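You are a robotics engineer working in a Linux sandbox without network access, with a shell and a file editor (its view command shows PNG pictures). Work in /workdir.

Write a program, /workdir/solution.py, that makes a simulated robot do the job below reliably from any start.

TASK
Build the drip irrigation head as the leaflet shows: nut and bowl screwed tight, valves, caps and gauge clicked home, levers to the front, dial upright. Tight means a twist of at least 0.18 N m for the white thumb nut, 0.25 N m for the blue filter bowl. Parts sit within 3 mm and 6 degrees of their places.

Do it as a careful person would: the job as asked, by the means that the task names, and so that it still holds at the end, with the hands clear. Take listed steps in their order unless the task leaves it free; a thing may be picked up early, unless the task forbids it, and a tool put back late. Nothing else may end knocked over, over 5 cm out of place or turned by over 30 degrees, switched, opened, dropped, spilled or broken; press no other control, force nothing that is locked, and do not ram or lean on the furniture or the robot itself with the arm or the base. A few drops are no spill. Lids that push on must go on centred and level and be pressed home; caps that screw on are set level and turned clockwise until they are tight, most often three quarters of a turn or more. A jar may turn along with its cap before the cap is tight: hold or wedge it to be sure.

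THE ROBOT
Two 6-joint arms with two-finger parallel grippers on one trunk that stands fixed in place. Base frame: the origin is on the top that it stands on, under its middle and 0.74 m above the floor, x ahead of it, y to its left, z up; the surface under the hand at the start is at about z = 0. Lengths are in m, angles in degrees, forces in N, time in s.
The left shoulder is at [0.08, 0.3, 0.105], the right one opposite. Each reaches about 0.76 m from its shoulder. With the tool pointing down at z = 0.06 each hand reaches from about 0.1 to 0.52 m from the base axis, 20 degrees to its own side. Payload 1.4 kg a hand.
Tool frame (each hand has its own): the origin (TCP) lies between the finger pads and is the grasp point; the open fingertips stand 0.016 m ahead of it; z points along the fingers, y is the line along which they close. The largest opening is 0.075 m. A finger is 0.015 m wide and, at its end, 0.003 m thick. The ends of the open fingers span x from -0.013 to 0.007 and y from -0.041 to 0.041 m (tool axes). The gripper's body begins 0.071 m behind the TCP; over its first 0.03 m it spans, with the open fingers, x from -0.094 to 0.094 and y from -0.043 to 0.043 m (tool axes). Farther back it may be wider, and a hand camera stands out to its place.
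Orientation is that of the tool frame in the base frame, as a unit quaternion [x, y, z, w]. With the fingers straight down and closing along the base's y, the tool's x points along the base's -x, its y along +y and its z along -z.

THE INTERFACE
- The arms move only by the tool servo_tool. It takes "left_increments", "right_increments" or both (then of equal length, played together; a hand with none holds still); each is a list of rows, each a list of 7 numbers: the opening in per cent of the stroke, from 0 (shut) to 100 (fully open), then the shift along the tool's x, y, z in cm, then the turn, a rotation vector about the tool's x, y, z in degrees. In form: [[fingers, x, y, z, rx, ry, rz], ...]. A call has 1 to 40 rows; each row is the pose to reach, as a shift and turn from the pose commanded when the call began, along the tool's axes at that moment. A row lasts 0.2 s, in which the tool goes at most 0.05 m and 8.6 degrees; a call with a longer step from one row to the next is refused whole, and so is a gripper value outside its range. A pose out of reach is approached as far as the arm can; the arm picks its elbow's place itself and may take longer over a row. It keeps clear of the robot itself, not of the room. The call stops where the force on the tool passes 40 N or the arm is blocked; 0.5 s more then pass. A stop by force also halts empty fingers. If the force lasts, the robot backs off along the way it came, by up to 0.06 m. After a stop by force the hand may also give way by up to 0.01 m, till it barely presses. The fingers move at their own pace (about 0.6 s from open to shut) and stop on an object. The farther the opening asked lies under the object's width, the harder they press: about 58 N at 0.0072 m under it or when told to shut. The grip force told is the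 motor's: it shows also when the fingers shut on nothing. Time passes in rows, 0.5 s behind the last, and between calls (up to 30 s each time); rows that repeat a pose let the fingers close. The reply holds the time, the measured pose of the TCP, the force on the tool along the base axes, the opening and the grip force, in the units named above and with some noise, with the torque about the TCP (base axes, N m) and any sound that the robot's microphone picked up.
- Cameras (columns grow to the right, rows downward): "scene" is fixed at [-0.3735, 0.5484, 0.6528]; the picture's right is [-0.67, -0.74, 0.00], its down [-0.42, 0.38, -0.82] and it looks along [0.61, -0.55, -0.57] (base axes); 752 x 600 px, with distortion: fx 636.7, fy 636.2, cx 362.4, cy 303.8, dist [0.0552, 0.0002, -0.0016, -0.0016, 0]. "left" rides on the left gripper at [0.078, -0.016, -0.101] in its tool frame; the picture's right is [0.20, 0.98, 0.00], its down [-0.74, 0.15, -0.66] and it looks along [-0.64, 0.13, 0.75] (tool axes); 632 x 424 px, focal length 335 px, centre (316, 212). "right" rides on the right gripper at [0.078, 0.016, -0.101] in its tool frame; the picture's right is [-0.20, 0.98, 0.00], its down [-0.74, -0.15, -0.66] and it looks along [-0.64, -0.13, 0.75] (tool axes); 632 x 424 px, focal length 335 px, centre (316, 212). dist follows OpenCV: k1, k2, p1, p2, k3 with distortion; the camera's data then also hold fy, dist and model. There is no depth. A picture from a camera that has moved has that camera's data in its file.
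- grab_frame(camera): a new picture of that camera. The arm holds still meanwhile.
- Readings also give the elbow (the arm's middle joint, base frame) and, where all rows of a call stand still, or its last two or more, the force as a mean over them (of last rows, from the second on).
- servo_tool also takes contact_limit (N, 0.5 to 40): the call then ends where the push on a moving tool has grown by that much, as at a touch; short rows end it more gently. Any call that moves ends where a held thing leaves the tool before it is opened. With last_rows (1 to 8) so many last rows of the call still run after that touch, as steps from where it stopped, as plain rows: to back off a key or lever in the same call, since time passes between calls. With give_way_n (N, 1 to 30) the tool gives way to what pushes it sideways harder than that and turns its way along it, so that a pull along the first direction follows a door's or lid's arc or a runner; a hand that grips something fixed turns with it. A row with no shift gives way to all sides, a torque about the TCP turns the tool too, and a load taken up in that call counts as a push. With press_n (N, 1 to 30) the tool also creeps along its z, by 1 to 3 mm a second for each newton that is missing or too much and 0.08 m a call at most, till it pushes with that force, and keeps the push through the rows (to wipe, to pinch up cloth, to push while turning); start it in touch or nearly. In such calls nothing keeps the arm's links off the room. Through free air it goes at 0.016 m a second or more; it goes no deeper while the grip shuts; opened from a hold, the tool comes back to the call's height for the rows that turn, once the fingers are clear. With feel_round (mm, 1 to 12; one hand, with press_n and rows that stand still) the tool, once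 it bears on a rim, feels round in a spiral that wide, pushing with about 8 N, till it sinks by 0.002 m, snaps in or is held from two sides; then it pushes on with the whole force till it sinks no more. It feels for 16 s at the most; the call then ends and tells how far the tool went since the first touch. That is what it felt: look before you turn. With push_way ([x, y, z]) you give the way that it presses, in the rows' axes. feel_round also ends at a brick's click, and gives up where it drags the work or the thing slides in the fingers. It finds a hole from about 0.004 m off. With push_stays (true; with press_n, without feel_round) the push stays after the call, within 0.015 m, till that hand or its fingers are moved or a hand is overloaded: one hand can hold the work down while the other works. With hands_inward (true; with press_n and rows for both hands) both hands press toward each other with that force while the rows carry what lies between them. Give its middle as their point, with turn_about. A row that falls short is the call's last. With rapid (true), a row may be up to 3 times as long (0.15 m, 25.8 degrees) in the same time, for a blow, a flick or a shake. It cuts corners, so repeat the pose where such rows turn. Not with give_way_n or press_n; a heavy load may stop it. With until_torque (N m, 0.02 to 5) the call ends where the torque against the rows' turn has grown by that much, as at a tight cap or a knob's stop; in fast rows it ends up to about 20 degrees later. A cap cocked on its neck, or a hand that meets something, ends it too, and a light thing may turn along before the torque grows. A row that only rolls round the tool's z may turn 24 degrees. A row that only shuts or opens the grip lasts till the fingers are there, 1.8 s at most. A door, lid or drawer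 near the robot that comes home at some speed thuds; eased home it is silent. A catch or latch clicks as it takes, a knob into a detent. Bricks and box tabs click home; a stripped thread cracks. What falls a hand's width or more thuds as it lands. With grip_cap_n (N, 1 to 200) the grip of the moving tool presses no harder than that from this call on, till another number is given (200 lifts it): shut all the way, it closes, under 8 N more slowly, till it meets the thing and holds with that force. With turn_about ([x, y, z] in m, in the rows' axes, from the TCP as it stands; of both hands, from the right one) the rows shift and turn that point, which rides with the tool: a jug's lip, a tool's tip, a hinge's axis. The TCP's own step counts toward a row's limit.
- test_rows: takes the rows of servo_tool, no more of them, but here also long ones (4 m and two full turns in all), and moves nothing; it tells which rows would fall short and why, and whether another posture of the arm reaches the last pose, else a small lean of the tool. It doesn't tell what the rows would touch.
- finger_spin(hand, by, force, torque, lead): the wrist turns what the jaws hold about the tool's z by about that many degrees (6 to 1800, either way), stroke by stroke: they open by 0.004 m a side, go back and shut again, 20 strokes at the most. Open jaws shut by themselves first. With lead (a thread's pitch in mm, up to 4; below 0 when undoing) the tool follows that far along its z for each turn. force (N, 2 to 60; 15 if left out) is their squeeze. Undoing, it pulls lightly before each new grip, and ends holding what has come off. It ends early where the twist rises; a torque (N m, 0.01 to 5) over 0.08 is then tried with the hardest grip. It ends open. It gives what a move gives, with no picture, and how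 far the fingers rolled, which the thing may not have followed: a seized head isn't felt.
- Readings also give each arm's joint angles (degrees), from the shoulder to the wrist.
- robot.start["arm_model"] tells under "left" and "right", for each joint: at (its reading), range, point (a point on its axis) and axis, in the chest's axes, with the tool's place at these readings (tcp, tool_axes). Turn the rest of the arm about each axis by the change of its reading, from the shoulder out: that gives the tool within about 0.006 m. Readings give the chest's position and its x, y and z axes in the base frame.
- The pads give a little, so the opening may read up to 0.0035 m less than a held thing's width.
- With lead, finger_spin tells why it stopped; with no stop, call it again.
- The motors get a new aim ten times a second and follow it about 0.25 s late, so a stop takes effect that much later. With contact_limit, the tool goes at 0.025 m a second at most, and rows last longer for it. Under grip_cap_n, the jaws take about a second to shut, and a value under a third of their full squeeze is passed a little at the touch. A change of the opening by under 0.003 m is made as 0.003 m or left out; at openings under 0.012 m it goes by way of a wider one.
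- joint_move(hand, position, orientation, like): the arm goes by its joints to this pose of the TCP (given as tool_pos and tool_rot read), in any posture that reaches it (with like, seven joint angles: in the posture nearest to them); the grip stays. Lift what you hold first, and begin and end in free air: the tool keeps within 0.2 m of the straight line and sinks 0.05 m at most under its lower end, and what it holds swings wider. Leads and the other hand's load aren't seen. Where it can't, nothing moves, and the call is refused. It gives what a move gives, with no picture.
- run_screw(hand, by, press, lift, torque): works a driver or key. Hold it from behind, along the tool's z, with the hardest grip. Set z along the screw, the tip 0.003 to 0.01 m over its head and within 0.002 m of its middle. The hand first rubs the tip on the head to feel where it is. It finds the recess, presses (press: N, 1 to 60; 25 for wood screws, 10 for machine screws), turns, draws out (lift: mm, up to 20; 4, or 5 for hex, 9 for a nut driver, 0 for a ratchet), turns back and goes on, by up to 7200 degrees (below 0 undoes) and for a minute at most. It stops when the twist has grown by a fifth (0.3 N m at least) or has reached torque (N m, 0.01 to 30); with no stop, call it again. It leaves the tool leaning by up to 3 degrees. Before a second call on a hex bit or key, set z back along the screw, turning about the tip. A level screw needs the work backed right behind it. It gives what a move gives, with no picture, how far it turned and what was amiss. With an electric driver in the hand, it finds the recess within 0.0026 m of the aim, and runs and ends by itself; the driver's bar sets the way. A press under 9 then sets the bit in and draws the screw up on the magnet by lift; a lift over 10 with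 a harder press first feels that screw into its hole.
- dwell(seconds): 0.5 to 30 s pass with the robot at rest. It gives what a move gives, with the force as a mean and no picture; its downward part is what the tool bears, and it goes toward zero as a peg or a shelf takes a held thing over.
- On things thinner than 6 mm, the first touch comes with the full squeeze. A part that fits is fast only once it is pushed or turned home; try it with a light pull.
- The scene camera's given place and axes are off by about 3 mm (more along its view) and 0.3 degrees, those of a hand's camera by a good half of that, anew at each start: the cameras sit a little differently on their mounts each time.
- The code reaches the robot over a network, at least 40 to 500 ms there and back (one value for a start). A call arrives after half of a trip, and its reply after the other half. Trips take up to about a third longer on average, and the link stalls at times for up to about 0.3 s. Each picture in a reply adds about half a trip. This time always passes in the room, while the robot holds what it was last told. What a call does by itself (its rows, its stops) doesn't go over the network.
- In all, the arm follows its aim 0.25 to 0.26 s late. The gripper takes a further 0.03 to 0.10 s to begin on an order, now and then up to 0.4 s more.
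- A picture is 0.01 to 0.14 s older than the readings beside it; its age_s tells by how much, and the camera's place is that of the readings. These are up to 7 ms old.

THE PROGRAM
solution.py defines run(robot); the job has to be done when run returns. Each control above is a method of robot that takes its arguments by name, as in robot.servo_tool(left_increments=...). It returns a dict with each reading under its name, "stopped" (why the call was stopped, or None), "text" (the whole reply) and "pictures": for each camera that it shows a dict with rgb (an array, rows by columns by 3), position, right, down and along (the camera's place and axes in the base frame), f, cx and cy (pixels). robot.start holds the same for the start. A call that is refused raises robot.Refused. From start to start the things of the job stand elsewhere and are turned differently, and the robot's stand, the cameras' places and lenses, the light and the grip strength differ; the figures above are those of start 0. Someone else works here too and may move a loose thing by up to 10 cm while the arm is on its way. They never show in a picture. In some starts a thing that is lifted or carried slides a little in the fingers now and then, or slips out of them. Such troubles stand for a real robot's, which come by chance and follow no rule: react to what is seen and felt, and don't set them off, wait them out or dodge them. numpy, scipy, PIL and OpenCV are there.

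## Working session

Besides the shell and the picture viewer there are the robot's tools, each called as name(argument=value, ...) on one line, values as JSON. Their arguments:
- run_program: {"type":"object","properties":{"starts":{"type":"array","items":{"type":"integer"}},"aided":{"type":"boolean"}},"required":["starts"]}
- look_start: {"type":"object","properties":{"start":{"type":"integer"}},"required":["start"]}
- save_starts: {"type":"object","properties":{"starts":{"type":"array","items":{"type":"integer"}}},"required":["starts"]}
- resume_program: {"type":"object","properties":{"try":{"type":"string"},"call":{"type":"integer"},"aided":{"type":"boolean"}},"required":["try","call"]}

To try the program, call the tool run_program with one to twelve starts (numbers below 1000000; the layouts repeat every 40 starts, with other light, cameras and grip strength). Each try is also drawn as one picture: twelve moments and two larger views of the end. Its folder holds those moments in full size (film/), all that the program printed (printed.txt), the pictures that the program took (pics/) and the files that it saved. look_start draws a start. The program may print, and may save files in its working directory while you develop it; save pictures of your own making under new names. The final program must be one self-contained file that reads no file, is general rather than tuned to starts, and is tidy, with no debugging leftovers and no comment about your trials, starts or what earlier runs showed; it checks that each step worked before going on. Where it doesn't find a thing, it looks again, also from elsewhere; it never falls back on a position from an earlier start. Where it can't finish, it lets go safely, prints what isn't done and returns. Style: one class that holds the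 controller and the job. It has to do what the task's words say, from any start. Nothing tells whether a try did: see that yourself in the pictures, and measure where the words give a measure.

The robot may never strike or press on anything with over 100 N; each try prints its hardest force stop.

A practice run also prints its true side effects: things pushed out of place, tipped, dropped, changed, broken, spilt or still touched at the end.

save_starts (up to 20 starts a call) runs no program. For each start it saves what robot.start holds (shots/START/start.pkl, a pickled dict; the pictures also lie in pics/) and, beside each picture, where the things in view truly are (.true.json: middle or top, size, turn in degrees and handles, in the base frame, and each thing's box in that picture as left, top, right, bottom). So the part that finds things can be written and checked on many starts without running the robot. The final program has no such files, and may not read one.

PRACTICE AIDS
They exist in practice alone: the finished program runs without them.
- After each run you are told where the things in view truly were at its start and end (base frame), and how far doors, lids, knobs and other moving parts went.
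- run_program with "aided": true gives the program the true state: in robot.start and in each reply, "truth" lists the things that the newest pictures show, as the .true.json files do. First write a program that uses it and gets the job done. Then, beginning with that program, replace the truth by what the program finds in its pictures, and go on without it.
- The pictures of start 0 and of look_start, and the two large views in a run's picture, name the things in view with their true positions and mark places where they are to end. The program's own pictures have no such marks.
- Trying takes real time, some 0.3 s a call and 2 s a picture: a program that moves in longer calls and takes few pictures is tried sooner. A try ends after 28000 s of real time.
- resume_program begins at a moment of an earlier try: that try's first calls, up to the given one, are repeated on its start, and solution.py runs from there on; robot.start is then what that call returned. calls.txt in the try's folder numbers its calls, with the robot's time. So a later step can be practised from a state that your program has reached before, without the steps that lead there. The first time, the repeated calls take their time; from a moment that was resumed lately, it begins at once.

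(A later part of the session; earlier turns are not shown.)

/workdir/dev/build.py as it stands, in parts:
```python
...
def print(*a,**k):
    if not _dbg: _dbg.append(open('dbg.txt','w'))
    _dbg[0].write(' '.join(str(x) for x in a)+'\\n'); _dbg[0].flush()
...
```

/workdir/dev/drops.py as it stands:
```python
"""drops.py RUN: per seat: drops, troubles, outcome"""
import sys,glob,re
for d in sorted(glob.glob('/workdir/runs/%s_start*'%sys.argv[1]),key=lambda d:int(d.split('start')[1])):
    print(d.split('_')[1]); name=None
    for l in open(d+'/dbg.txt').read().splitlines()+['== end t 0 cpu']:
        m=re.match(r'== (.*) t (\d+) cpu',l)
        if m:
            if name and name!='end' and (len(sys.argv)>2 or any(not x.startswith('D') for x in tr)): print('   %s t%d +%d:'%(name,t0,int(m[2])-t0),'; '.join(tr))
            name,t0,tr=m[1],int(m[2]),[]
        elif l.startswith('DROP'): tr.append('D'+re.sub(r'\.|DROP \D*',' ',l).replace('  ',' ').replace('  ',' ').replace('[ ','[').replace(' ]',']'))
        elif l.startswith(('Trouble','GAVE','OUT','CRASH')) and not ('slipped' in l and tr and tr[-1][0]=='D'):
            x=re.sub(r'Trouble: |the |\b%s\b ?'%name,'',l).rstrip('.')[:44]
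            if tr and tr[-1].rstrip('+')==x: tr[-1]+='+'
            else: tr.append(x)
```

run_program(starts=[400,401,402,403,404,415,424,425,426,430,433,437], aided=true)

```text
start 400: the program ran to its end; ended at 1955 s after 1061 calls; force stops 0; side effects: none; picture: runs/038_start400/film.png
truly, at the start (base frame, m): red sealing ring middle [0.25, 0.32, 0.015], turned -90.0 degrees; orange filter pack middle [0.14, 0.098, 0.007], turned -112.0 degrees; orange filter pack middle [0.636, 0.175, 0.007], turned -106.0 degrees; orange filter pack middle [0.492, 0.23, 0.007], turned -60.0 degrees; white thumb nut middle [0.207, 0.432, 0.008], turned -69.0 degrees; blue filter bowl middle [0.459, 0.331, 0.029], turned -3.0 degrees; pressure gauge middle [0.4, -0.015, 0.03], turned -90.0 degrees; red valve middle [0.392, -0.225, 0.042], turned -90.0 degrees; black outlet head middle [0.16, -0.259, 0.016], turned -105.0 degrees; blue valve middle [0.392, -0.095, 0.042], turned -90.0 degrees; black outlet head middle [0.162, -0.18, 0.016], turned -120.0 degrees; yellow valve middle [0.392, -0.29, 0.042], turned -90.0 degrees; black outlet head middle [0.212, -0.243, 0.016], turned -97.0 degrees; green valve middle [0.392, -0.16, 0.042], turned -90.0 degrees; black outlet head middle [0.272, -0.29, 0.016], turned -127.0 degrees; leaflet middle [0.613, -0.175, 0.133], turned -78.0 degrees
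truly, at the end (base frame, m): red sealing ring middle [0.277, 0.165, 0.053], turned -136.0 degrees; blue filter bowl middle [0.278, 0.165, 0.121], turned 134.0 degrees; small white cap middle [0.422, 0.072, 0.009], turned 136.0 degrees; pressure gauge middle [0.4, -0.015, 0.03], turned -90.0 degrees; red valve middle [0.392, -0.225, 0.042], turned -90.0 degrees; black outlet head middle [0.16, -0.259, 0.016], turned -105.0 degrees; blue valve middle [0.392, -0.095, 0.042], turned -90.0 degrees; black outlet head middle [0.162, -0.18, 0.016], turned -120.0 degrees; yellow valve middle [0.392, -0.29, 0.042], turned -90.0 degrees; black outlet head middle [0.212, -0.243, 0.016], turned -97.0 degrees; green valve middle [0.392, -0.16, 0.042], turned -90.0 degrees; black outlet head middle [0.272, -0.29, 0.016], turned -127.0 degrees

start 401: the program ran to its end; ended at 2005 s after 970 calls; force stops 1, the hardest at 40 N; side effects: none; picture: runs/038_start401/film.png
truly, at the start (base frame, m): red sealing ring middle [0.25, 0.32, 0.015], turned -90.0 degrees; orange filter pack middle [0.385, 0.188, 0.007], turned -25.0 degrees; orange filter pack middle [0.502, 0.094, 0.007], turned -14.0 degrees; orange filter pack middle [0.095, 0.136, 0.007], turned -50.0 degrees; orange filter pack middle [0.366, 0.356, 0.007], turned 76.0 degrees; white thumb nut middle [0.253, 0.481, 0.008], turned 150.0 degrees; blue filter bowl middle [0.489, 0.284, 0.029], turned 168.0 degrees; small white cap middle [0.345, 0.03, 0.009], turned -98.0 degrees; pressure gauge middle [0.4, -0.015, 0.03], turned -90.0 degrees; red valve middle [0.392, -0.225, 0.042], turned -90.0 degrees; black outlet head middle [0.192, -0.127, 0.016], turned -78.0 degrees;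 blue valve middle [0.392, -0.095, 0.042], turned -90.0 degrees; black outlet head middle [0.265, -0.359, 0.013], turned -90.0 degrees; yellow valve middle [0.392, -0.29, 0.042], turned -90.0 degrees; black outlet head middle [0.241, -0.245, 0.016], turned -96.0 degrees; green valve middle [0.392, -0.16, 0.042], turned -90.0 degrees
truly, at the end (base frame, m): red sealing ring middle [0.25, 0.32, 0.015], turned -90.0 degrees; orange filter pack middle [0.385, 0.188, 0.007], turned -25.0 degrees; orange filter pack middle [0.502, 0.094, 0.007], turned -14.0 degrees; orange filter pack middle [0.095, 0.136, 0.007], turned -50.0 degrees; orange filter pack middle [0.366, 0.356, 0.007], turned 76.0 degrees; white thumb nut middle [0.253, 0.481, 0.008], turned 150.0 degrees; blue filter bowl middle [0.489, 0.284, 0.029], turned 168.0 degrees; small white cap middle [0.326, -0.028, 0.009], turned -166.0 degrees; pressure gauge middle [0.27, 0.08, 0.066], turned -90.0 degrees; red valve middle [0.262, 0.01, 0.078], turned -90.0 degrees; black outlet head middle [0.402, -0.251, 0.038], turned -110.0 degrees; blue valve middle [0.262, -0.042, 0.078], turned -90.0 degrees; black outlet head middle [0.27, -0.095, 0.116], turned -94.0 degrees; yellow valve middle [0.262, -0.094, 0.078], turned -89.0 degrees; black outlet head middle [0.27, 0.01, 0.116], turned 177.0 degrees; green valve middle [0.262, -0.146, 0.078], turned -91.0 degrees

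start 402: the program ran to its end; ended at 479 s after 269 calls; force stops 0; side effects: none; picture: runs/038_start402/film.png
truly, at the start (base frame, m): red sealing ring middle [0.25, 0.22, 0.015], turned -90.0 degrees; orange filter pack middle [0.574, 0.279, 0.007], turned 112.0 degrees; orange filter pack middle [0.371, 0.162, 0.007], turned 107.0 degrees; orange filter pack middle [0.409, 0.278, 0.007], turned 165.0 degrees; orange filter pack middle [0.045, 0.158, 0.007], turned 131.0 degrees; white thumb nut middle [0.33, 0.261, 0.008], turned -165.0 degrees; blue filter bowl middle [0.48, 0.16, 0.029], turned 74.0 degrees; pressure gauge middle [0.368, -0.078, 0.017], turned 46.0 degrees; red valve middle [0.392, -0.325, 0.042], turned -90.0 degrees; black outlet head middle [0.193, -0.357, 0.016], turned -97.0 degrees; blue valve middle [0.392, -0.195, 0.042], turned -90.0 degrees; yellow valve middle [0.392, -0.39, 0.042], turned -90.0 degrees; black outlet head middle [0.163, -0.239, 0.013], turned 25.0 degrees; green valve middle [0.392, -0.26, 0.042], turned -90.0 degrees; black outlet head middle [0.329, -0.452, 0.016], turned -82.0 degrees; drip manifold middle [0.27, -0.07, 0.07], turned -90.0 degrees
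truly, at the end (base frame, m): red sealing ring middle [0.27, 0.064, 0.053], turned -136.0 degrees; blue filter bowl middle [0.27, 0.065, 0.121], turned 156.0 degrees; pressure gauge middle [0.368, -0.078, 0.017], turned 46.0 degrees; red valve middle [0.392, -0.325, 0.042], turned -90.0 degrees; black outlet head middle [0.193, -0.357, 0.016], turned -97.0 degrees; blue valve middle [0.392, -0.195, 0.042], turned -90.0 degrees; black outlet head middle [0.15, -0.436, 0.013], turned 52.0 degrees; yellow valve middle [0.392, -0.39, 0.042], turned -90.0 degrees; black outlet head middle [0.163, -0.239, 0.013], turned 25.0 degrees; green valve middle [0.392, -0.26, 0.042], turned -90.0 degrees; black outlet head middle [0.329, -0.452, 0.016], turned -82.0 degrees

start 403: the program ran to its end; ended at 971 s after 506 calls; force stops 1, the hardest at 40 N; side effects: none; picture: runs/038_start403/film.png
truly, at the start (base frame, m): red sealing ring middle [0.25, 0.22, 0.015], turned -90.0 degrees; orange filter pack middle [0.47, -0.167, 0.007], turned 12.0 degrees; orange filter pack middle [0.382, 0.425, 0.007], turned 11.0 degrees; orange filter pack middle [0.407, 0.116, 0.007], turned -127.0 degrees; orange filter pack middle [0.322, 0.313, 0.007], turned 82.0 degrees; white thumb nut middle [0.273, 0.414, 0.008], turned 36.0 degrees; blue filter bowl middle [0.444, 0.249, 0.029], turned 91.0 degrees; pressure gauge middle [0.4, -0.115, 0.03], turned -90.0 degrees; red valve middle [0.392, -0.325, 0.042], turned -90.0 degrees; black outlet head middle [0.24, -0.359, 0.016], turned -81.0 degrees; blue valve middle [0.392, -0.195, 0.042], turned -90.0 degrees; black outlet head middle [0.166, -0.398, 0.016], turned -112.0 degrees; yellow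 valve middle [0.392, -0.39, 0.042], turned -90.0 degrees; black outlet head middle [0.291, -0.327, 0.016], turned -87.0 degrees; green valve middle [0.392, -0.26, 0.042], turned -90.0 degrees; black outlet head middle [0.302, -0.389, 0.016], turned -109.0 degrees
truly, at the end (base frame, m): red sealing ring middle [0.25, 0.22, 0.015], turned -90.0 degrees; orange filter pack middle [0.47, -0.167, 0.007], turned 12.0 degrees; orange filter pack middle [0.382, 0.425, 0.007], turned 11.0 degrees; orange filter pack middle [0.407, 0.116, 0.007], turned -127.0 degrees; orange filter pack middle [0.322, 0.313, 0.007], turned 82.0 degrees; white thumb nut middle [0.273, 0.414, 0.008], turned 36.0 degrees; blue filter bowl middle [0.444, 0.249, 0.029], turned 91.0 degrees; pressure gauge middle [0.27, -0.02, 0.066], turned -90.0 degrees; red valve middle [0.262, -0.09, 0.078], turned -89.0 degrees; black outlet head middle [0.27, -0.09, 0.116], turned -1.0 degrees; blue valve middle [0.262, -0.142, 0.078], turned -91.0 degrees; black outlet head middle [0.269, -0.246, 0.116], turned -179.0 degrees; yellow valve middle [0.262, -0.194, 0.078], turned -91.0 degrees; black outlet head middle [0.27, -0.142, 0.116], turned -90.0 degrees; green valve middle [0.262, -0.246, 0.078], turned -89.0 degrees; black outlet head middle [0.27, -0.194, 0.116], turned 88.0 degrees

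start 404: the program ran to its end; ended at 802 s after 360 calls; force stops 0; side effects: none; picture: runs/038_start404/film.png
truly, at the start (base frame, m): red sealing ring middle [0.25, 0.22, 0.015], turned -90.0 degrees; orange filter pack middle [0.127, 0.158, 0.007], turned -79.0 degrees; orange filter pack middle [0.165, 0.0, 0.007], turned 5.0 degrees; orange filter pack middle [0.48, -0.088, 0.007], turned 102.0 degrees; orange filter pack middle [0.081, 0.006, 0.007], turned 175.0 degrees; white thumb nut middle [0.329, 0.253, 0.008], turned -165.0 degrees; blue filter bowl middle [0.51, 0.308, 0.029], turned 145.0 degrees; small white cap middle [0.373, 0.052, 0.009], turned -96.0 degrees; pressure gauge middle [0.398, -0.037, 0.024], turned -1.0 degrees; red valve middle [0.392, -0.325, 0.042], turned -90.0 degrees; black outlet head middle [0.154, -0.358, 0.016], turned -115.0 degrees; blue valve middle [0.392, -0.195, 0.042], turned -90.0 degrees; black outlet head middle [0.253, -0.457, 0.016], turned -69.0 degrees; yellow valve middle [0.392, -0.39, 0.042], turned -90.0 degrees; black outlet head middle [0.301, -0.335, 0.016], turned -72.0 degrees; green valve middle [0.392, -0.26, 0.042], turned -90.0 degrees
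truly, at the end (base frame, m): red sealing ring middle [0.27, 0.065, 0.053], turned -102.0 degrees; blue filter bowl middle [0.27, 0.065, 0.111], turned -98.0 degrees; small white cap middle [0.373, 0.052, 0.009], turned -96.0 degrees; pressure gauge middle [0.398, -0.037, 0.024], turned -1.0 degrees; red valve middle [0.392, -0.325, 0.042], turned -90.0 degrees; black outlet head middle [0.154, -0.358, 0.016], turned -115.0 degrees; blue valve middle [0.392, -0.195, 0.042], turned -90.0 degrees; black outlet head middle [0.253, -0.457, 0.016], turned -69.0 degrees; black outlet head middle [0.301, -0.335, 0.016], turned -72.0 degrees; green valve middle [0.392, -0.26, 0.042], turned -90.0 degrees; black outlet head middle [0.331, -0.393, 0.016], turned -61.0 degrees

start 415: the program ran to its end; ended at 1519 s after 694 calls; force stops 0; side effects: none; picture: runs/038_start415/film.png
truly, at the start (base frame, m): red sealing ring middle [0.25, 0.52, 0.015], turned -90.0 degrees; orange filter pack middle [0.162, 0.281, 0.007], turned 175.0 degrees; orange filter pack middle [0.388, 0.349, 0.007], turned -31.0 degrees; white thumb nut middle [0.31, 0.64, 0.008], turned 107.0 degrees; blue filter bowl middle [0.416, 0.541, 0.029], turned -175.0 degrees; small white cap middle [0.345, 0.284, 0.009], turned -96.0 degrees; pressure gauge middle [0.441, 0.216, 0.017], turned 113.0 degrees; red valve middle [0.392, -0.025, 0.042], turned -90.0 degrees; black outlet head middle [0.134, -0.017, 0.013], turned 25.0 degrees; blue valve middle [0.392, 0.105, 0.042], turned -90.0 degrees; black outlet head middle [0.179, -0.108, 0.016], turned -83.0 degrees; yellow valve middle [0.392, -0.09, 0.042], turned -90.0 degrees; black outlet head middle [0.198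, -0.028, 0.016], turned -95.0 degrees; green valve middle [0.392, 0.04, 0.042], turned -90.0 degrees; black outlet head middle [0.289, -0.13, 0.013], turned -123.0 degrees; drip manifold middle [0.27, 0.23, 0.07], turned -90.0 degrees
truly, at the end (base frame, m): red sealing ring middle [0.25, 0.52, 0.015], turned -90.0 degrees; orange filter pack middle [0.489, 0.688, 0.007], turned -79.0 degrees; orange filter pack middle [0.162, 0.281, 0.007], turned 175.0 degrees; orange filter pack middle [0.388, 0.349, 0.007], turned -31.0 degrees; white thumb nut middle [0.31, 0.64, 0.008], turned 107.0 degrees; blue filter bowl middle [0.416, 0.541, 0.029], turned -175.0 degrees; small white cap middle [0.345, 0.284, 0.009], turned -96.0 degrees; pressure gauge middle [0.27, 0.28, 0.066], turned -90.0 degrees; red valve middle [0.262, 0.21, 0.078], turned -90.0 degrees; black outlet head middle [0.27, 0.054, 0.117], turned -89.0 degrees; blue valve middle [0.262, 0.158, 0.078], turned -90.0 degrees; black outlet head middle [0.27, 0.106, 0.116], turned -90.0 degrees; yellow valve middle [0.262, 0.106, 0.078], turned -89.0 degrees; black outlet head middle [0.27, 0.21, 0.116], turned -89.0 degrees; green valve middle [0.262, 0.054, 0.078], turned -91.0 degrees; black outlet head middle [0.27, 0.158, 0.117], turned -89.0 degrees

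start 424: the program ran to its end; ended at 735 s after 329 calls; force stops 0; side effects: none; picture: runs/038_start424/film.png
truly, at the start (base frame, m): red sealing ring middle [0.25, 0.42, 0.015], turned -90.0 degrees; orange filter pack middle [0.48, 0.055, 0.007], turned 168.0 degrees; orange filter pack middle [0.473, 0.153, 0.007], turned 0.0 degrees; orange filter pack middle [0.589, 0.427, 0.007], turned -50.0 degrees; orange filter pack middle [0.331, 0.484, 0.007], turned 25.0 degrees; white thumb nut middle [0.404, 0.461, 0.008], turned 101.0 degrees; blue filter bowl middle [0.458, 0.34, 0.029], turned -115.0 degrees; small white cap middle [0.354, 0.201, 0.009], turned -110.0 degrees; pressure gauge middle [0.359, 0.111, 0.024], turned 100.0 degrees; red valve middle [0.392, -0.125, 0.042], turned -90.0 degrees; black outlet head middle [0.123, -0.096, 0.016], turned -54.0 degrees; blue valve middle [0.392, 0.005, 0.042], turned -90.0 degrees; black outlet head middle [0.179, -0.181, 0.016], turned -123.0 degrees; yellow valve middle [0.392, -0.19, 0.042], turned -90.0 degrees; black outlet head middle [0.316, -0.132, 0.013], turned -132.0 degrees; green valve middle [0.392, -0.06, 0.042], turned -90.0 degrees
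truly, at the end (base frame, m): red sealing ring middle [0.27, 0.266, 0.053], turned -72.0 degrees; blue filter bowl middle [0.27, 0.265, 0.111], turned 121.0 degrees; small white cap middle [0.354, 0.201, 0.009], turned -110.0 degrees; pressure gauge middle [0.359, 0.111, 0.024], turned 100.0 degrees; red valve middle [0.392, -0.125, 0.042], turned -90.0 degrees; black outlet head middle [0.123, -0.096, 0.016], turned -54.0 degrees; blue valve middle [0.392, 0.005, 0.042], turned -90.0 degrees; black outlet head middle [0.179, -0.181, 0.016], turned -123.0 degrees; yellow valve middle [0.392, -0.19, 0.042], turned -90.0 degrees; black outlet head middle [0.316, -0.132, 0.013], turned -132.0 degrees; green valve middle [0.392, -0.06, 0.042], turned -90.0 degrees; black outlet head middle [0.355, -0.238, 0.016], turned -70.0 degrees; drip manifold middle [0.27, 0.13, 0.07], turned -90.0 degrees

start 425: the program ran to its end; ended at 1813 s after 850 calls; force stops 5, the hardest at 52 N; side effects: drip outlet3 is still touched; picture: runs/038_start425/film.png
truly, at the start (base frame, m): red sealing ring middle [0.25, 0.22, 0.015], turned -90.0 degrees; orange filter pack middle [0.157, -0.076, 0.007], turned 48.0 degrees; orange filter pack middle [0.363, 0.155, 0.007], turned 79.0 degrees; orange filter pack middle [0.139, 0.207, 0.007], turned -63.0 degrees; white thumb nut middle [0.35, 0.348, 0.008], turned -153.0 degrees; blue filter bowl middle [0.539, 0.139, 0.029], turned 89.0 degrees; small white cap middle [0.356, -0.056, 0.009], turned -93.0 degrees; pressure gauge middle [0.439, -0.069, 0.017], turned -81.0 degrees; red valve middle [0.392, -0.325, 0.042], turned -90.0 degrees; black outlet head middle [0.162, -0.255, 0.016],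 turned -72.0 degrees; blue valve middle [0.392, -0.195, 0.042], turned -90.0 degrees; black outlet head middle [0.19, -0.433, 0.016], turned -73.0 degrees; yellow valve middle [0.392, -0.39, 0.042], turned -90.0 degrees; black outlet head middle [0.311, -0.332, 0.013], turned 93.0 degrees; green valve middle [0.392, -0.26, 0.042], turned -90.0 degrees; black outlet head middle [0.305, -0.382, 0.016], turned -88.0 degrees
truly, at the end (base frame, m): orange filter pack middle [0.378, 0.07, 0.007], turned -156.0 degrees; orange filter pack middle [0.363, 0.155, 0.007], turned 79.0 degrees; orange filter pack middle [0.139, 0.207, 0.007], turned -63.0 degrees; white thumb nut middle [0.35, 0.348, 0.008], turned -153.0 degrees; blue filter bowl middle [0.539, 0.139, 0.029], turned 89.0 degrees; small white cap middle [0.356, -0.056, 0.009], turned -93.0 degrees; pressure gauge middle [0.27, -0.02, 0.066], turned -90.0 degrees; red valve middle [0.262, -0.09, 0.078], turned -91.0 degrees; blue valve middle [0.262, -0.141, 0.078], turned -92.0 degrees; black outlet head middle [0.27, -0.09, 0.116], turned -3.0 degrees; yellow valve middle [0.262, -0.194, 0.078], turned -90.0 degrees; black outlet head middle [0.29, -0.322, 0.016], turned -124.0 degrees; green valve middle [0.144, -0.263, 0.018], turned -86.0 degrees; black outlet head middle [0.199, -0.525, 0.202], turned -145.0 degrees

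start 426: the program ran to its end; ended at 2087 s after 884 calls; force stops 1, the hardest at 40 N; side effects: none; picture: runs/038_start426/film.png
truly, at the start (base frame, m): red sealing ring middle [0.25, 0.02, 0.015], turned -90.0 degrees; orange filter pack middle [0.151, 0.074, 0.007], turned 168.0 degrees; orange filter pack middle [0.163, -0.088, 0.007], turned 162.0 degrees; orange filter pack middle [0.326, 0.13, 0.007], turned -122.0 degrees; orange filter pack middle [0.42, -0.172, 0.007], turned -91.0 degrees; white thumb nut middle [0.327, 0.057, 0.008], turned 162.0 degrees; blue filter bowl middle [0.483, -0.038, 0.029], turned 40.0 degrees; small white cap middle [0.372, -0.229, 0.009], turned 28.0 degrees; pressure gauge middle [0.4, -0.315, 0.03], turned -90.0 degrees; red valve middle [0.392, -0.525, 0.042], turned -90.0 degrees; black outlet head middle [0.103, -0.429, 0.016], turned -112.0 degrees; blue valve middle [0.392, -0.395, 0.042], turned -90.0 degrees; black outlet head middle [0.114, -0.613, 0.016], turned -84.0 degrees; yellow valve middle [0.392, -0.59, 0.042], turned -90.0 degrees; black outlet head middle [0.186, -0.457, 0.016], turned -89.0 degrees; green valve middle [0.392, -0.46, 0.042], turned -90.0 degrees
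truly, at the end (base frame, m): red sealing ring middle [0.203, -0.116, 0.053], turned 110.0 degrees; orange filter pack middle [0.3, -0.094, 0.007], turned 105.0 degrees; orange filter pack middle [0.204, -0.117, 0.079], turned 177.0 degrees; orange filter pack middle [0.369, -0.15, 0.007], turned -115.0 degrees; orange filter pack middle [0.268, -0.12, 0.011], turned -77.0 degrees; white thumb nut middle [0.346, -0.186, 0.008], turned 33.0 degrees; blue filter bowl middle [0.269, -0.165, 0.048], turned 80.0 degrees; small white cap middle [0.372, -0.229, 0.009], turned 28.0 degrees; pressure gauge middle [0.4, -0.315, 0.03], turned -90.0 degrees; red valve middle [0.392, -0.525, 0.042], turned -90.0 degrees; black outlet head middle [0.103, -0.429, 0.016], turned -112.0 degrees; blue valve middle [0.392, -0.395, 0.042], turned -90.0 degrees; black outlet head middle [0.114, -0.613, 0.016], turned -84.0 degrees; yellow valve middle [0.392, -0.59, 0.042], turned -90.0 degrees; black outlet head middle [0.186, -0.457, 0.016], turned -89.0 degrees; green valve middle [0.392, -0.46, 0.042], turned -90.0 degrees

start 430: the program ran to its end; ended at 2202 s after 1022 calls; force stops 0; side effects: drip bowl is still touched; picture: runs/038_start430/film.png
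truly, at the start (base frame, m): red sealing ring middle [0.2, 0.47, 0.015], turned -90.0 degrees; orange filter pack middle [0.487, 0.461, 0.007], turned 165.0 degrees; orange filter pack middle [0.055, 0.147, 0.007], turned 114.0 degrees; orange filter pack middle [0.05, 0.465, 0.007], turned 117.0 degrees; orange filter pack middle [0.45, 0.333, 0.007], turned -14.0 degrees; white thumb nut middle [0.326, 0.672, 0.008], turned -64.0 degrees; blue filter bowl middle [0.343, 0.462, 0.029], turned -26.0 degrees; small white cap middle [0.306, 0.311, 0.009], turned -110.0 degrees; pressure gauge middle [0.35, 0.135, 0.03], turned -90.0 degrees; red valve middle [0.342, -0.075, 0.042], turned -90.0 degrees; black outlet head middle [0.129, -0.015, 0.016], turned -110.0 degrees; blue valve middle [0.342, 0.055, 0.042], turned -90.0 degrees; black outlet head middle [0.169, -0.171, 0.016], turned -77.0 degrees; yellow valve middle [0.342, -0.14, 0.042], turned -90.0 degrees; black outlet head middle [0.218, -0.117, 0.016], turned -100.0 degrees; green valve middle [0.342, -0.01, 0.042], turned -90.0 degrees
truly, at the end (base frame, m): red sealing ring middle [0.212, 0.338, 0.054], turned -158.0 degrees; orange filter pack middle [0.29, 0.246, 0.007], turned 52.0 degrees; orange filter pack middle [0.331, 0.249, 0.007], turned -53.0 degrees; orange filter pack middle [0.212, 0.338, 0.094], turned 59.0 degrees; white thumb nut middle [0.343, 0.193, 0.017], turned -17.0 degrees; blue filter bowl middle [0.107, 0.066, 0.081], turned 18.0 degrees; small white cap middle [0.306, 0.311, 0.009], turned -110.0 degrees; pressure gauge middle [0.35, 0.135, 0.03], turned -90.0 degrees; red valve middle [0.342, -0.075, 0.042], turned -90.0 degrees; blue valve middle [0.342, 0.055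, 0.042], turned -90.0 degrees; black outlet head middle [0.169, -0.171, 0.016], turned -77.0 degrees; yellow valve middle [0.342, -0.14, 0.042], turned -90.0 degrees; black outlet head middle [0.218, -0.117, 0.016], turned -100.0 degrees; green valve middle [0.342, -0.01, 0.042], turned -90.0 degrees; black outlet head middle [0.278, -0.063, 0.016], turned -81.0 degrees; drip manifold middle [0.215, 0.203, 0.071], turned -89.0 degrees

start 433: the program ran to its end; ended at 1337 s after 679 calls; force stops 0; side effects: none; picture: runs/038_start433/film.png
truly, at the start (base frame, m): red sealing ring middle [0.2, 0.37, 0.015], turned -90.0 degrees; orange filter pack middle [0.378, 0.475, 0.007], turned -153.0 degrees; orange filter pack middle [0.526, 0.341, 0.007], turned -45.0 degrees; orange filter pack middle [0.326, 0.574, 0.007], turned 58.0 degrees; orange filter pack middle [0.398, 0.229, 0.007], turned -131.0 degrees; white thumb nut middle [0.158, 0.5, 0.008], turned -180.0 degrees; blue filter bowl middle [0.377, 0.342, 0.029], turned 163.0 degrees; small white cap middle [0.338, 0.117, 0.009], turned 162.0 degrees; pressure gauge middle [0.312, 0.025, 0.017], turned -113.0 degrees; red valve middle [0.342, -0.175, 0.042], turned -90.0 degrees; black outlet head middle [0.174, -0.214, 0.013], turned 132.0 degrees; blue valve middle [0.342, -0.045, 0.042], turned -90.0 degrees; black outlet head middle [0.087, -0.162, 0.016], turned -117.0 degrees; yellow valve middle [0.342, -0.24, 0.042], turned -90.0 degrees; black outlet head middle [0.248, -0.193, 0.016], turned -107.0 degrees; green valve middle [0.342, -0.11, 0.042], turned -90.0 degrees
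truly, at the end (base frame, m): red sealing ring middle [0.2, 0.37, 0.015], turned -90.0 degrees; orange filter pack middle [0.326, 0.574, 0.007], turned 58.0 degrees; orange filter pack middle [0.398, 0.229, 0.007], turned -131.0 degrees; white thumb nut middle [0.158, 0.5, 0.008], turned -180.0 degrees; blue filter bowl middle [0.377, 0.342, 0.029], turned 163.0 degrees; red valve middle [0.212, 0.06, 0.078], turned -90.0 degrees; black outlet head middle [0.22, 0.008, 0.116], turned -92.0 degrees; blue valve middle [0.212, 0.008, 0.078], turned -89.0 degrees; black outlet head middle [0.023, -0.133, 0.013], turned 2.0 degrees; yellow valve middle [0.226, -0.257, 0.01], turned -170.0 degrees; black outlet head middle [0.22, -0.096, 0.116], turned 2.0 degrees; green valve middle [0.212, -0.096, 0.078], turned -88.0 degrees; black outlet head middle [0.22, 0.06, 0.116], turned 0.0 degrees; drip manifold middle [0.22, 0.08, 0.07], turned -90.0 degrees

start 437: the program ran to its end; ended at 1530 s after 734 calls; force stops 2, the hardest at 43 N; side effects: none; picture: runs/038_start437/film.png
truly, at the start (base frame, m): red sealing ring middle [0.25, 0.22, 0.015], turned -90.0 degrees; orange filter pack middle [0.483, -0.034, 0.007], turned 44.0 degrees; orange filter pack middle [0.574, 0.284, 0.007], turned -178.0 degrees; orange filter pack middle [0.086, 0.091, 0.007], turned 90.0 degrees; orange filter pack middle [0.359, 0.181, 0.007], turned -178.0 degrees; white thumb nut middle [0.342, 0.271, 0.008], turned -77.0 degrees; blue filter bowl middle [0.505, 0.134, 0.029], turned -136.0 degrees; pressure gauge middle [0.4, -0.115, 0.03], turned -90.0 degrees; red valve middle [0.392, -0.325, 0.042], turned -90.0 degrees; black outlet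 head middle [0.183, -0.299, 0.016], turned -107.0 degrees; blue valve middle [0.392, -0.195, 0.042], turned -90.0 degrees; black outlet head middle [0.172, -0.411, 0.016], turned -101.0 degrees; yellow valve middle [0.392, -0.39, 0.042], turned -90.0 degrees; black outlet head middle [0.24, -0.37, 0.013], turned 157.0 degrees; green valve middle [0.392, -0.26, 0.042], turned -90.0 degrees; black outlet head middle [0.231, -0.46, 0.016], turned -117.0 degrees
truly, at the end (base frame, m): red sealing ring middle [0.25, 0.22, 0.015], turned -90.0 degrees; orange filter pack middle [0.483, -0.034, 0.007], turned 44.0 degrees; orange filter pack middle [0.574, 0.284, 0.007], turned -178.0 degrees; orange filter pack middle [0.359, 0.181, 0.007], turned -178.0 degrees; white thumb nut middle [0.342, 0.271, 0.008], turned -77.0 degrees; blue filter bowl middle [0.505, 0.134, 0.029], turned -136.0 degrees; small white cap middle [0.352, 0.105, 0.009], turned 43.0 degrees; pressure gauge middle [0.27, -0.02, 0.066], turned -90.0 degrees; black outlet head middle [0.27, -0.142, 0.116], turned -3.0 degrees; blue valve middle [0.262, -0.142, 0.078], turned -90.0 degrees; black outlet head middle [0.27, -0.09, 0.116], turned -98.0 degrees
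```

```bash
cd /workdir; python3 dev/drops.py 038 2>&1 | cut -c1-260; grep -l CRASH runs/038*/dbg.txt
```

```text
start400
   pack t308 +350: D 335 [0 135 134]; has slid and hangs by its end; slipped out of fingers; does not sit right+++++; GAVE UP 
   pack t658 +345: D 688 [0 135 141]; does not sit right+++++; GAVE UP 
   pack t1003 +273: does not come down to its place; does not sit right++++; GAVE UP 
   nut t1276 +468: D 1286 [-62 401 0]; does not go in+; D 1556 [-62 75 133]; does not go in
   bowl t1744 +206: D 1769 [60 394 158]; does not come down to its place
start401
   red valve t405 +206: D 429 [139 -253 39]; fingers do not get round part+
   head t1268 +255: D 1292 [3 -402 120]; does not show clearly+
   head t1523 +482: no is to be seen+; cannot be gripped where it lies; no is to be seen; GAVE UP 
start402
start403
   head t531 +105: D 550 [-1 -18 128]; has slid and hangs by its end
start404
start415
   red valve t350 +84: D 372 [129 -256 26]; slid through fingers
   yellow valve t619 +320: D 646 [128 -321 29]; does not come down to its place++++
start424
   pack t214 +77: is not where it was seen; D 238 [74 234 118]
   pack t291 +51: is not where it was seen; D 325 [2 135 143]
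   pack t342 +118: D 361 [-13 128 193]; is not where it was seen
start425
   gauge t74 +373: D 114 [135 -41 101]; does not show clearly; D 213 [59 -44 61]; slid through fingers; does not show clearly
   green valve t984 +365: D 999 [1 -174 129]; cannot be gripped where it lies+; left arm was held up on its way; cannot be gripped where it lies+; no is to be seen; GAVE UP 
   head t1399 +225: D 1422 [-0 -71 160]; does not show clearly+; fingers do not get round part; does not show clearly++; GAVE UP 
   head t1624 +189: fingers stand on something; does not show clearly++; fingers do not get round part; does not show clearly; fingers stand on something; GAVE UP 
start426
   pack t351 +299: D 373 [-1 136 134]; has slid and hangs by its end; right arm was held up on its way; slipped out of fingers; does not sit right++++; GAVE UP 
   pack t650 +306: D 672 [66 366 142]; does not show clearly; does not sit right+; cannot be gripped where it lies; does not sit right+; GAVE UP 
   pack t956 +371: D 980 [1 137 149]; cannot be gripped where it lies; does not show clearly+; no is to be seen; cannot be gripped where it lies+; GAVE UP 
   pack t1327 +278: does not sit right+; cannot be gripped where it lies; does not show clearly; cannot be gripped where it lies; does not show clearly; GAVE UP 
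   nut t1605 +270: D 1622 [64 332 102]; D 1657 [-10 126 191]; is not where it was seen; does not show clearly+; cannot be gripped where it lies; does not show clearly+; GAVE UP 
   bowl t1875 +205: slipped out of fingers; D 1947 [214 210 54]
start430
   pack t306 +533: D 337 [-1 134 134]; has slid and hangs by its end; slipped out of fingers; left arm was held up on its way; left arm fell short; does not go in; GAVE UP 
   pack t839 +205: D 861 [94 234 356]; left arm was held up on its way; does not go in; does not sit right; left arm was held up on its way; does not sit right; left arm was held up on its way; GAVE UP 
   pack t1044 +257: D 1065 [-8 162 159]; left arm was held up on its way; does not go in; does not sit right; left arm was held up on its way; does not sit right+; GAVE UP 
   pack t1301 +331: is not where it was seen; does not go in+; does not sit right; GAVE UP 
   nut t1632 +211: D 1656 [136 400 146]; left arm was held up on its way; does not show clearly; D 1745 [-178 387 197]; does not show clearly+
   bowl t1843 +-1843: cannot be gripped where it lies; D 1871 [-96 -151 177]; right arm fell short; does not go in; left arm fell short; OUT OF TIME
start433
   gauge t82 +233: D 101 [110 -54 21]; does not show clearly; D 142 [100 -52 39]; does not show clearly
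   yellow valve t495 +336: D 512 [130 -320 24]; does not show clearly; no is to be seen; does not show clearly+++; GAVE UP 
start437
   gauge t83 +406: D 103 [-4 53 159]; D 143 [-103 -45 123]; is not where it was seen; did not click home+
   red valve t489 +85: D 511 [131 -255 37]; slid through fingers
   head t1198 +157: D 1223 [129 -288 42]; does not come down to its place; has slid and hangs by its end
```

```bash
cd /workdir && grep -h "left the tool" runs/0[23]*/dbg.txt | wc -l; python3 - <<'E'
import glob,pickle
for f in sorted(glob.glob('/workdir/runs/03[0-8]*/log.pkl')):
    try: L=pickle.load(open(f,'rb'))
    except Exception: continue
    for n,kw,r in L:
        if n=='servo_tool' and 'left the tool' in r.get('text',''):
            nm=[k for k in kw if k.endswith('increments')][0].split('_')[0]
            print(f.split('/')[-2],round(r['t']),'open %.0f gap %.1f'%(kw[nm+'_increments'][-1][0],r[nm+'_finger_gap']*1e3))
E
echo; sed -n '/DROP head t 1292/,$p' runs/038_start401/dbg.txt | grep -v "look \|load " | cut -c1-170 | head -40
```

```text
14
030_start107 630 open 0 gap 0.0
030_start84 1114 open 0 gap 0.0
030_start95 1180 open 0 gap 0.0
034_start241 661 open 0 gap 0.0
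037_start280 449 open 0 gap 0.0
037_start306 699 open 0 gap 0.0
038_start400 351 open 0 gap 0.0
038_start400 1802 open 0 gap 0.0
038_start426 396 open 0 gap 0.0
038_start426 1910 open 0 gap 0.0
038_start430 361 open 0 gap 0.0
038_start433 146 open 0 gap 0.0
038_start437 1398 open 0 gap 0.0

DROP head t 1292 [   3. -402.  120.]
    ! 1293.9 None thud [1.3 1.7 0.2]
Trouble: the head slipped out of the fingers.
  seen head q 4.2 turn_known False | T d=[ 5. 12. -0.] yaw -22 tilt 90 z -4
  plan right 10.0 lean 51 change [-0.22  3.26 -1.42 -0.93  0.97  0.91]
  at grasp [-0.64 -2.   -1.17 -0.04  0.07  0.14] 8.399999999999999
  to spare [ 408.98 -253.59   22.  ] lean 40
  down [ 1.99  4.16 11.39  2.52 -0.22 -1.27] 9.5 | T d=[2. 5. 0.] yaw -109 tilt 177 z 22
  down [ 2.05  4.3  11.49  2.6  -0.54 -1.03] 8.0 | T d=[2. 5. 0.] yaw -109 tilt 177 z 22
  down [ 1.8   5.15 10.96  3.09 -0.9  -0.73] 9.8 | T d=[2. 5. 0.] yaw -109 tilt 176 z 22
Trouble: the head does not show clearly.
Trouble: the head does not show clearly.
  seen head q 4.3 turn_known False | T d=[-1. -0.  0.] yaw 86 tilt 90 z -1
  plan right 14.1 lean 4 change [ 3.14 -3.61  1.74 -0.43 -0.94 -0.67]
  at grasp [-0.66  0.26 -1.57  0.34 -0.13 -0.52] -0.19999999999999996
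  to spare [  49.62 -115.76   12.6 ] lean 1
  down [-0.44 -2.49  0.28 -0.5   0.04 -0.05] 6.3 | T d=[-0. -3.  0.] yaw -82 tilt 89 z 0
  seen head q 3.8 turn_known False | T d=[-0. -0. -1.] yaw -64 tilt 89 z -3
  plan right 8.8 lean 32 change [ 1.    8.8   0.09 -1.1   1.59 -0.49]
  at grasp [-0.41 -1.47 -0.37  0.32  0.28 -0.34] -0.6000000000000001
  to spare [ 408.75 -188.59   22.  ] lean 54
  down [ 0.1   0.41  0.04 -0.01 -0.24  0.05] 5.4 | T d=[-1.  1.  1.] yaw -92 tilt 3 z 22
  seen head q 3.5 turn_known True | T d=[-0.  0.  0.] yaw -93 tilt 0 z 22
  plan right 1.2 lean 2 change [-1.44 -0.18 -2.04  1.73 -0.99 -1.53]
  at grasp [ 1.23  0.35  0.74  0.1  -0.4   0.07] -0.7
  to final [278.42 -91.03 102.  ] lean 1
  over rim 112 [ 1.19  1.13 10.44  1.53 -1.82  0.01]
  sunk 0 [-0.06 -1.05  4.13  0.14 -0.57  0.04] 4.9 | T d=[-1. -1.  5.] yaw -94 tilt 2 z 106
    ! 1515.8 None snap [-0.7  1.6 18.9]
  pushed 20 [-0.7  1.6 18.9] [277.42 -91.63  98.21] | T d=[-0. -1.  2.] yaw -94 tilt 1 z 100
== head t 1523 cpu 171 wall 1607
Trouble: no head is to be seen.
Trouble: no head is to be seen.
Trouble: the head cannot be gripped where it lies.
Trouble: no head is to be seen.
GAVE UP head
== end t 2005 cpu 225 wall 1949
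```

```bash
cd /workdir && sed -n '/DROP yellow valve t 512/,/GAVE UP/p' runs/038_start433/dbg.txt | grep -v "look " | cut -c1-200 | head -40; echo; sed -n '/DROP yellow valve t 646/,/== green/p' runs/038_start415/dbg.txt | grep -v "look " | cut -c1-200 | head -24; cd dev;  OMP_NUM_THREADS=1 python3 fell.py 038 | grep "^4\(25\|33\|01\)" | cut -c1-130
```

```text
DROP yellow valve t 512 [ 130. -320.   24.]
Trouble: the yellow valve slipped out of the fingers.
Trouble: the yellow valve does not show clearly.
Trouble: no yellow valve is to be seen.
Trouble: the yellow valve does not show clearly.
Trouble: the yellow valve does not show clearly.
Trouble: the yellow valve does not show clearly.
Trouble: the yellow valve does not show clearly.
GAVE UP yellow valve

DROP yellow valve t 646 [ 128. -321.   29.]
  load 0.47 2.9 [ 1.46  0.24 -0.2   0.54  2.12  0.54] slid 0.71 [ 2.49 -1.51  6.89  1.83  8.48 -1.12] | T d=[ 3. -2. -9.] yaw -91 tilt 11 z 24
  load 0.39 2.0 [ 0.81  0.83  0.21 -0.29  1.44  0.3 ] slid 0.55 [ 1.21 -1.18  6.54  1.52  6.55 -0.31] | T d=[ 1. -3. -8.] yaw -91 tilt 7 z 60
  load 0.45 2.3 [ 1.39  0.31 -0.12  0.4   1.96 -0.1 ] slid 0.70 [ 2.01 -1.82  6.36  2.12  7.32 -0.42] | T d=[ 2. -3. -8.] yaw -91 tilt 8 z 24
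  to spare [406.05 -77.47   8.  ] lean 3
  load 0.47 2.6 [ 1.68  0.3  -0.1   0.5   2.33 -0.05] slid 0.70 [ 1.96 -1.48  6.18  1.84  7.16 -0.41] | T d=[ 3. -3. -8.] yaw -91 tilt 7 z 20
  over rim 22 [-0.05  0.31 18.64  0.52 -0.66  0.27]
  sunk 0 [ 0.55  0.84  9.29  0.55 -0.69  0.29] 8.4 | T d=[ 3. -2.  2.] yaw -91 tilt 7 z 8
  down [ 0.55  0.84  9.29  0.55 -0.69  0.29] 9.8 | T d=[ 3. -2.  2.] yaw -91 tilt 7 z 8
  down [ 0.53  1.04  8.66  0.62 -0.82  0.24] 9.8 | T d=[ 3. -2.  2.] yaw -91 tilt 7 z 8
  down [ 0.32  1.2   8.07  0.8  -1.09  0.24] 12.6 | T d=[ 3. -2.  2.] yaw -91 tilt 6 z 8
Trouble: the yellow valve does not come down to its place.
  load 0.41 1.7 [ 0.42  0.74  0.23 -0.14  1.14  0.02] slid 0.56 [ 0.29 -0.93  6.72  1.32  5.67 -0.25] | T d=[ 4. -1. -8.] yaw -31 tilt 5 z 26
  to spare [406.05 -77.47   8.  ] lean 4
  load 0.41 2.1 [-0.36  1.02  0.02 -0.2   0.56  0.04] slid 0.57 [ 0.17 -0.62  7.42  1.14  6.57 -0.29] | T d=[ 3. -0. -8.] yaw -31 tilt 6 z 8
  over rim 22 [-0.2   1.09 10.58  1.01 -0.76 -0.29]
  sunk 0 [-0.39  3.    9.31  0.96 -0.82  0.03] 2.8 | T d=[3. 1. 2.] yaw -31 tilt 6 z 8
  down [-0.39  3.    9.31  0.96 -0.82  0.03] 1.7 | T d=[3. 1. 2.] yaw -31 tilt 6 z 8
  down [ 0.46  2.26  8.96  0.95 -0.82 -0.1 ] 7.1 | T d=[3. 1. 2.] yaw -31 tilt 6 z 8
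  down [ 0.65  2.49  8.76  0.98 -0.86 -0.08] 8.7 | T d=[3. 1. 2.] yaw -31 tilt 6 z 8
Trouble: the yellow valve does not come down to its place.
  load 0.43 3.2 [-1.12  0.44  0.63  0.86 -0.27  0.16] slid 0.58 [ 0.81 -0.41  7.02  0.96  6.76 -0.08] | T d=[ 3.  1. -7.] yaw 14 tilt 8 z 29
  to spare [406.05 -77.47   8.  ] lean 5
  load 0.42 3.3 [-1.26  0.4   0.51  0.93 -0.43  0.18] slid 0.63 [ 1.05 -0.38  7.29  0.88  7.36 -0.04] | T d=[ 2.  1. -8.] yaw 14 tilt 8 z 20
401 gauge 115 [ 19  32 123] -> [106.  19.  24.] tilt 176 yaw 51 foot 0 pic 102
401 gauge 164 [ 60  52 242] -> [106.  19.  24.] tilt 176 yaw 51 foot 0 pic 102
401 red valve 429 [ 139 -253   39] -> [   6. -354.   10.] tilt 90 yaw -106 foot -7 pic 238
401 blue valve 630 [ 106 -103  111] -> [ 74. -96.  10.] tilt 88 yaw -43 foot -8 pic 352
401 yellow valve 862 [  -2 -124   85] -> [ -11. -124.   84.] tilt 6 yaw -88 foot 48 pic 480
401 green valve 932 [  14 -174  111] -> [-140. -221.   10.] tilt 90 yaw 97 foot -7 pic 521
401 head 1123 [  0 -20 111] -> [ -78. -157.   16.] tilt 0 yaw -78 foot 0 pic 631
401 head 1170 [ -66 -135   78] -> [-117.  -30.   13.] tilt 90 yaw -22 foot -4 pic 646
401 head 1292 [   3 -402  120] -> [-117.  -30.   13.] tilt 90 yaw -22 foot -4 pic 707
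425 gauge 114 [135 -41 101] -> [ 63. -46.  26.] tilt 169 yaw -10 foot -1 pic 074
425 gauge 213 [ 59 -44  61] -> [ 86. -32.  22.] tilt 180 yaw 4 foot 0 pic 118
425 red valve 463 [  92 -124  160] -> [  51. -233.   11.] tilt 90 yaw 9 foot -2 pic 237
425 blue valve 636 [ -1 -73 153] -> [-54. -92.  13.] tilt 90 yaw 162 foot -2 pic 334
425 yellow valve 810 [   1 -123   76] -> [-140.  -73.   10.] tilt 90 yaw -54 foot -7 pic 433
425 green valve 999 [   1 -174  129] -> [-126. -193.   18.] tilt 127 yaw -86 foot -17 pic 545
425 head 1362 [ -79 -363   13] -> [-151. -139.   16.] tilt 0 yaw -80 foot 0 pic 726
425 head 1422 [ -0 -71 160] -> [-151. -139.   16.] tilt 0 yaw -80 foot 0 pic 762
433 gauge 101 [110 -54  21] -> [ 77. -50.  24.] tilt 90 yaw -94 foot -10 pic 071
433 gauge 142 [100 -52  39] -> [129. -45.  55.] tilt 1 yaw -60 foot 33 pic 119
433 red valve 338 [ 120 -185  151] -> [  65. -210.   10.] tilt 90 yaw -8 foot -7 pic 220
433 blue valve 469 [  0 -72  62] -> [ -9. -73.  89.] tilt 2 yaw -90 foot 54 pic 296
433 yellow valve 512 [ 130 -320   24] -> [ 111. -319.   46.] tilt 23 yaw -90 foot 7 pic 329
433 green valve 851 [   2 -175   69] -> [  -8. -176.   89.] tilt 2 yaw -89 foot 55 pic 493
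433 head 904 [  30 -150  170] -> [ -46. -294.   13.] tilt 90 yaw 132 foot 0 pic 531
433 head 998 [-130 -241   19] -> [ -46. -294.   13.] tilt 90 yaw 132 foot 0 pic 577
433 head 1170 [  94 -215  114] -> [  0. -73. 116.] tilt 1 yaw -92 foot 100 pic 662
```

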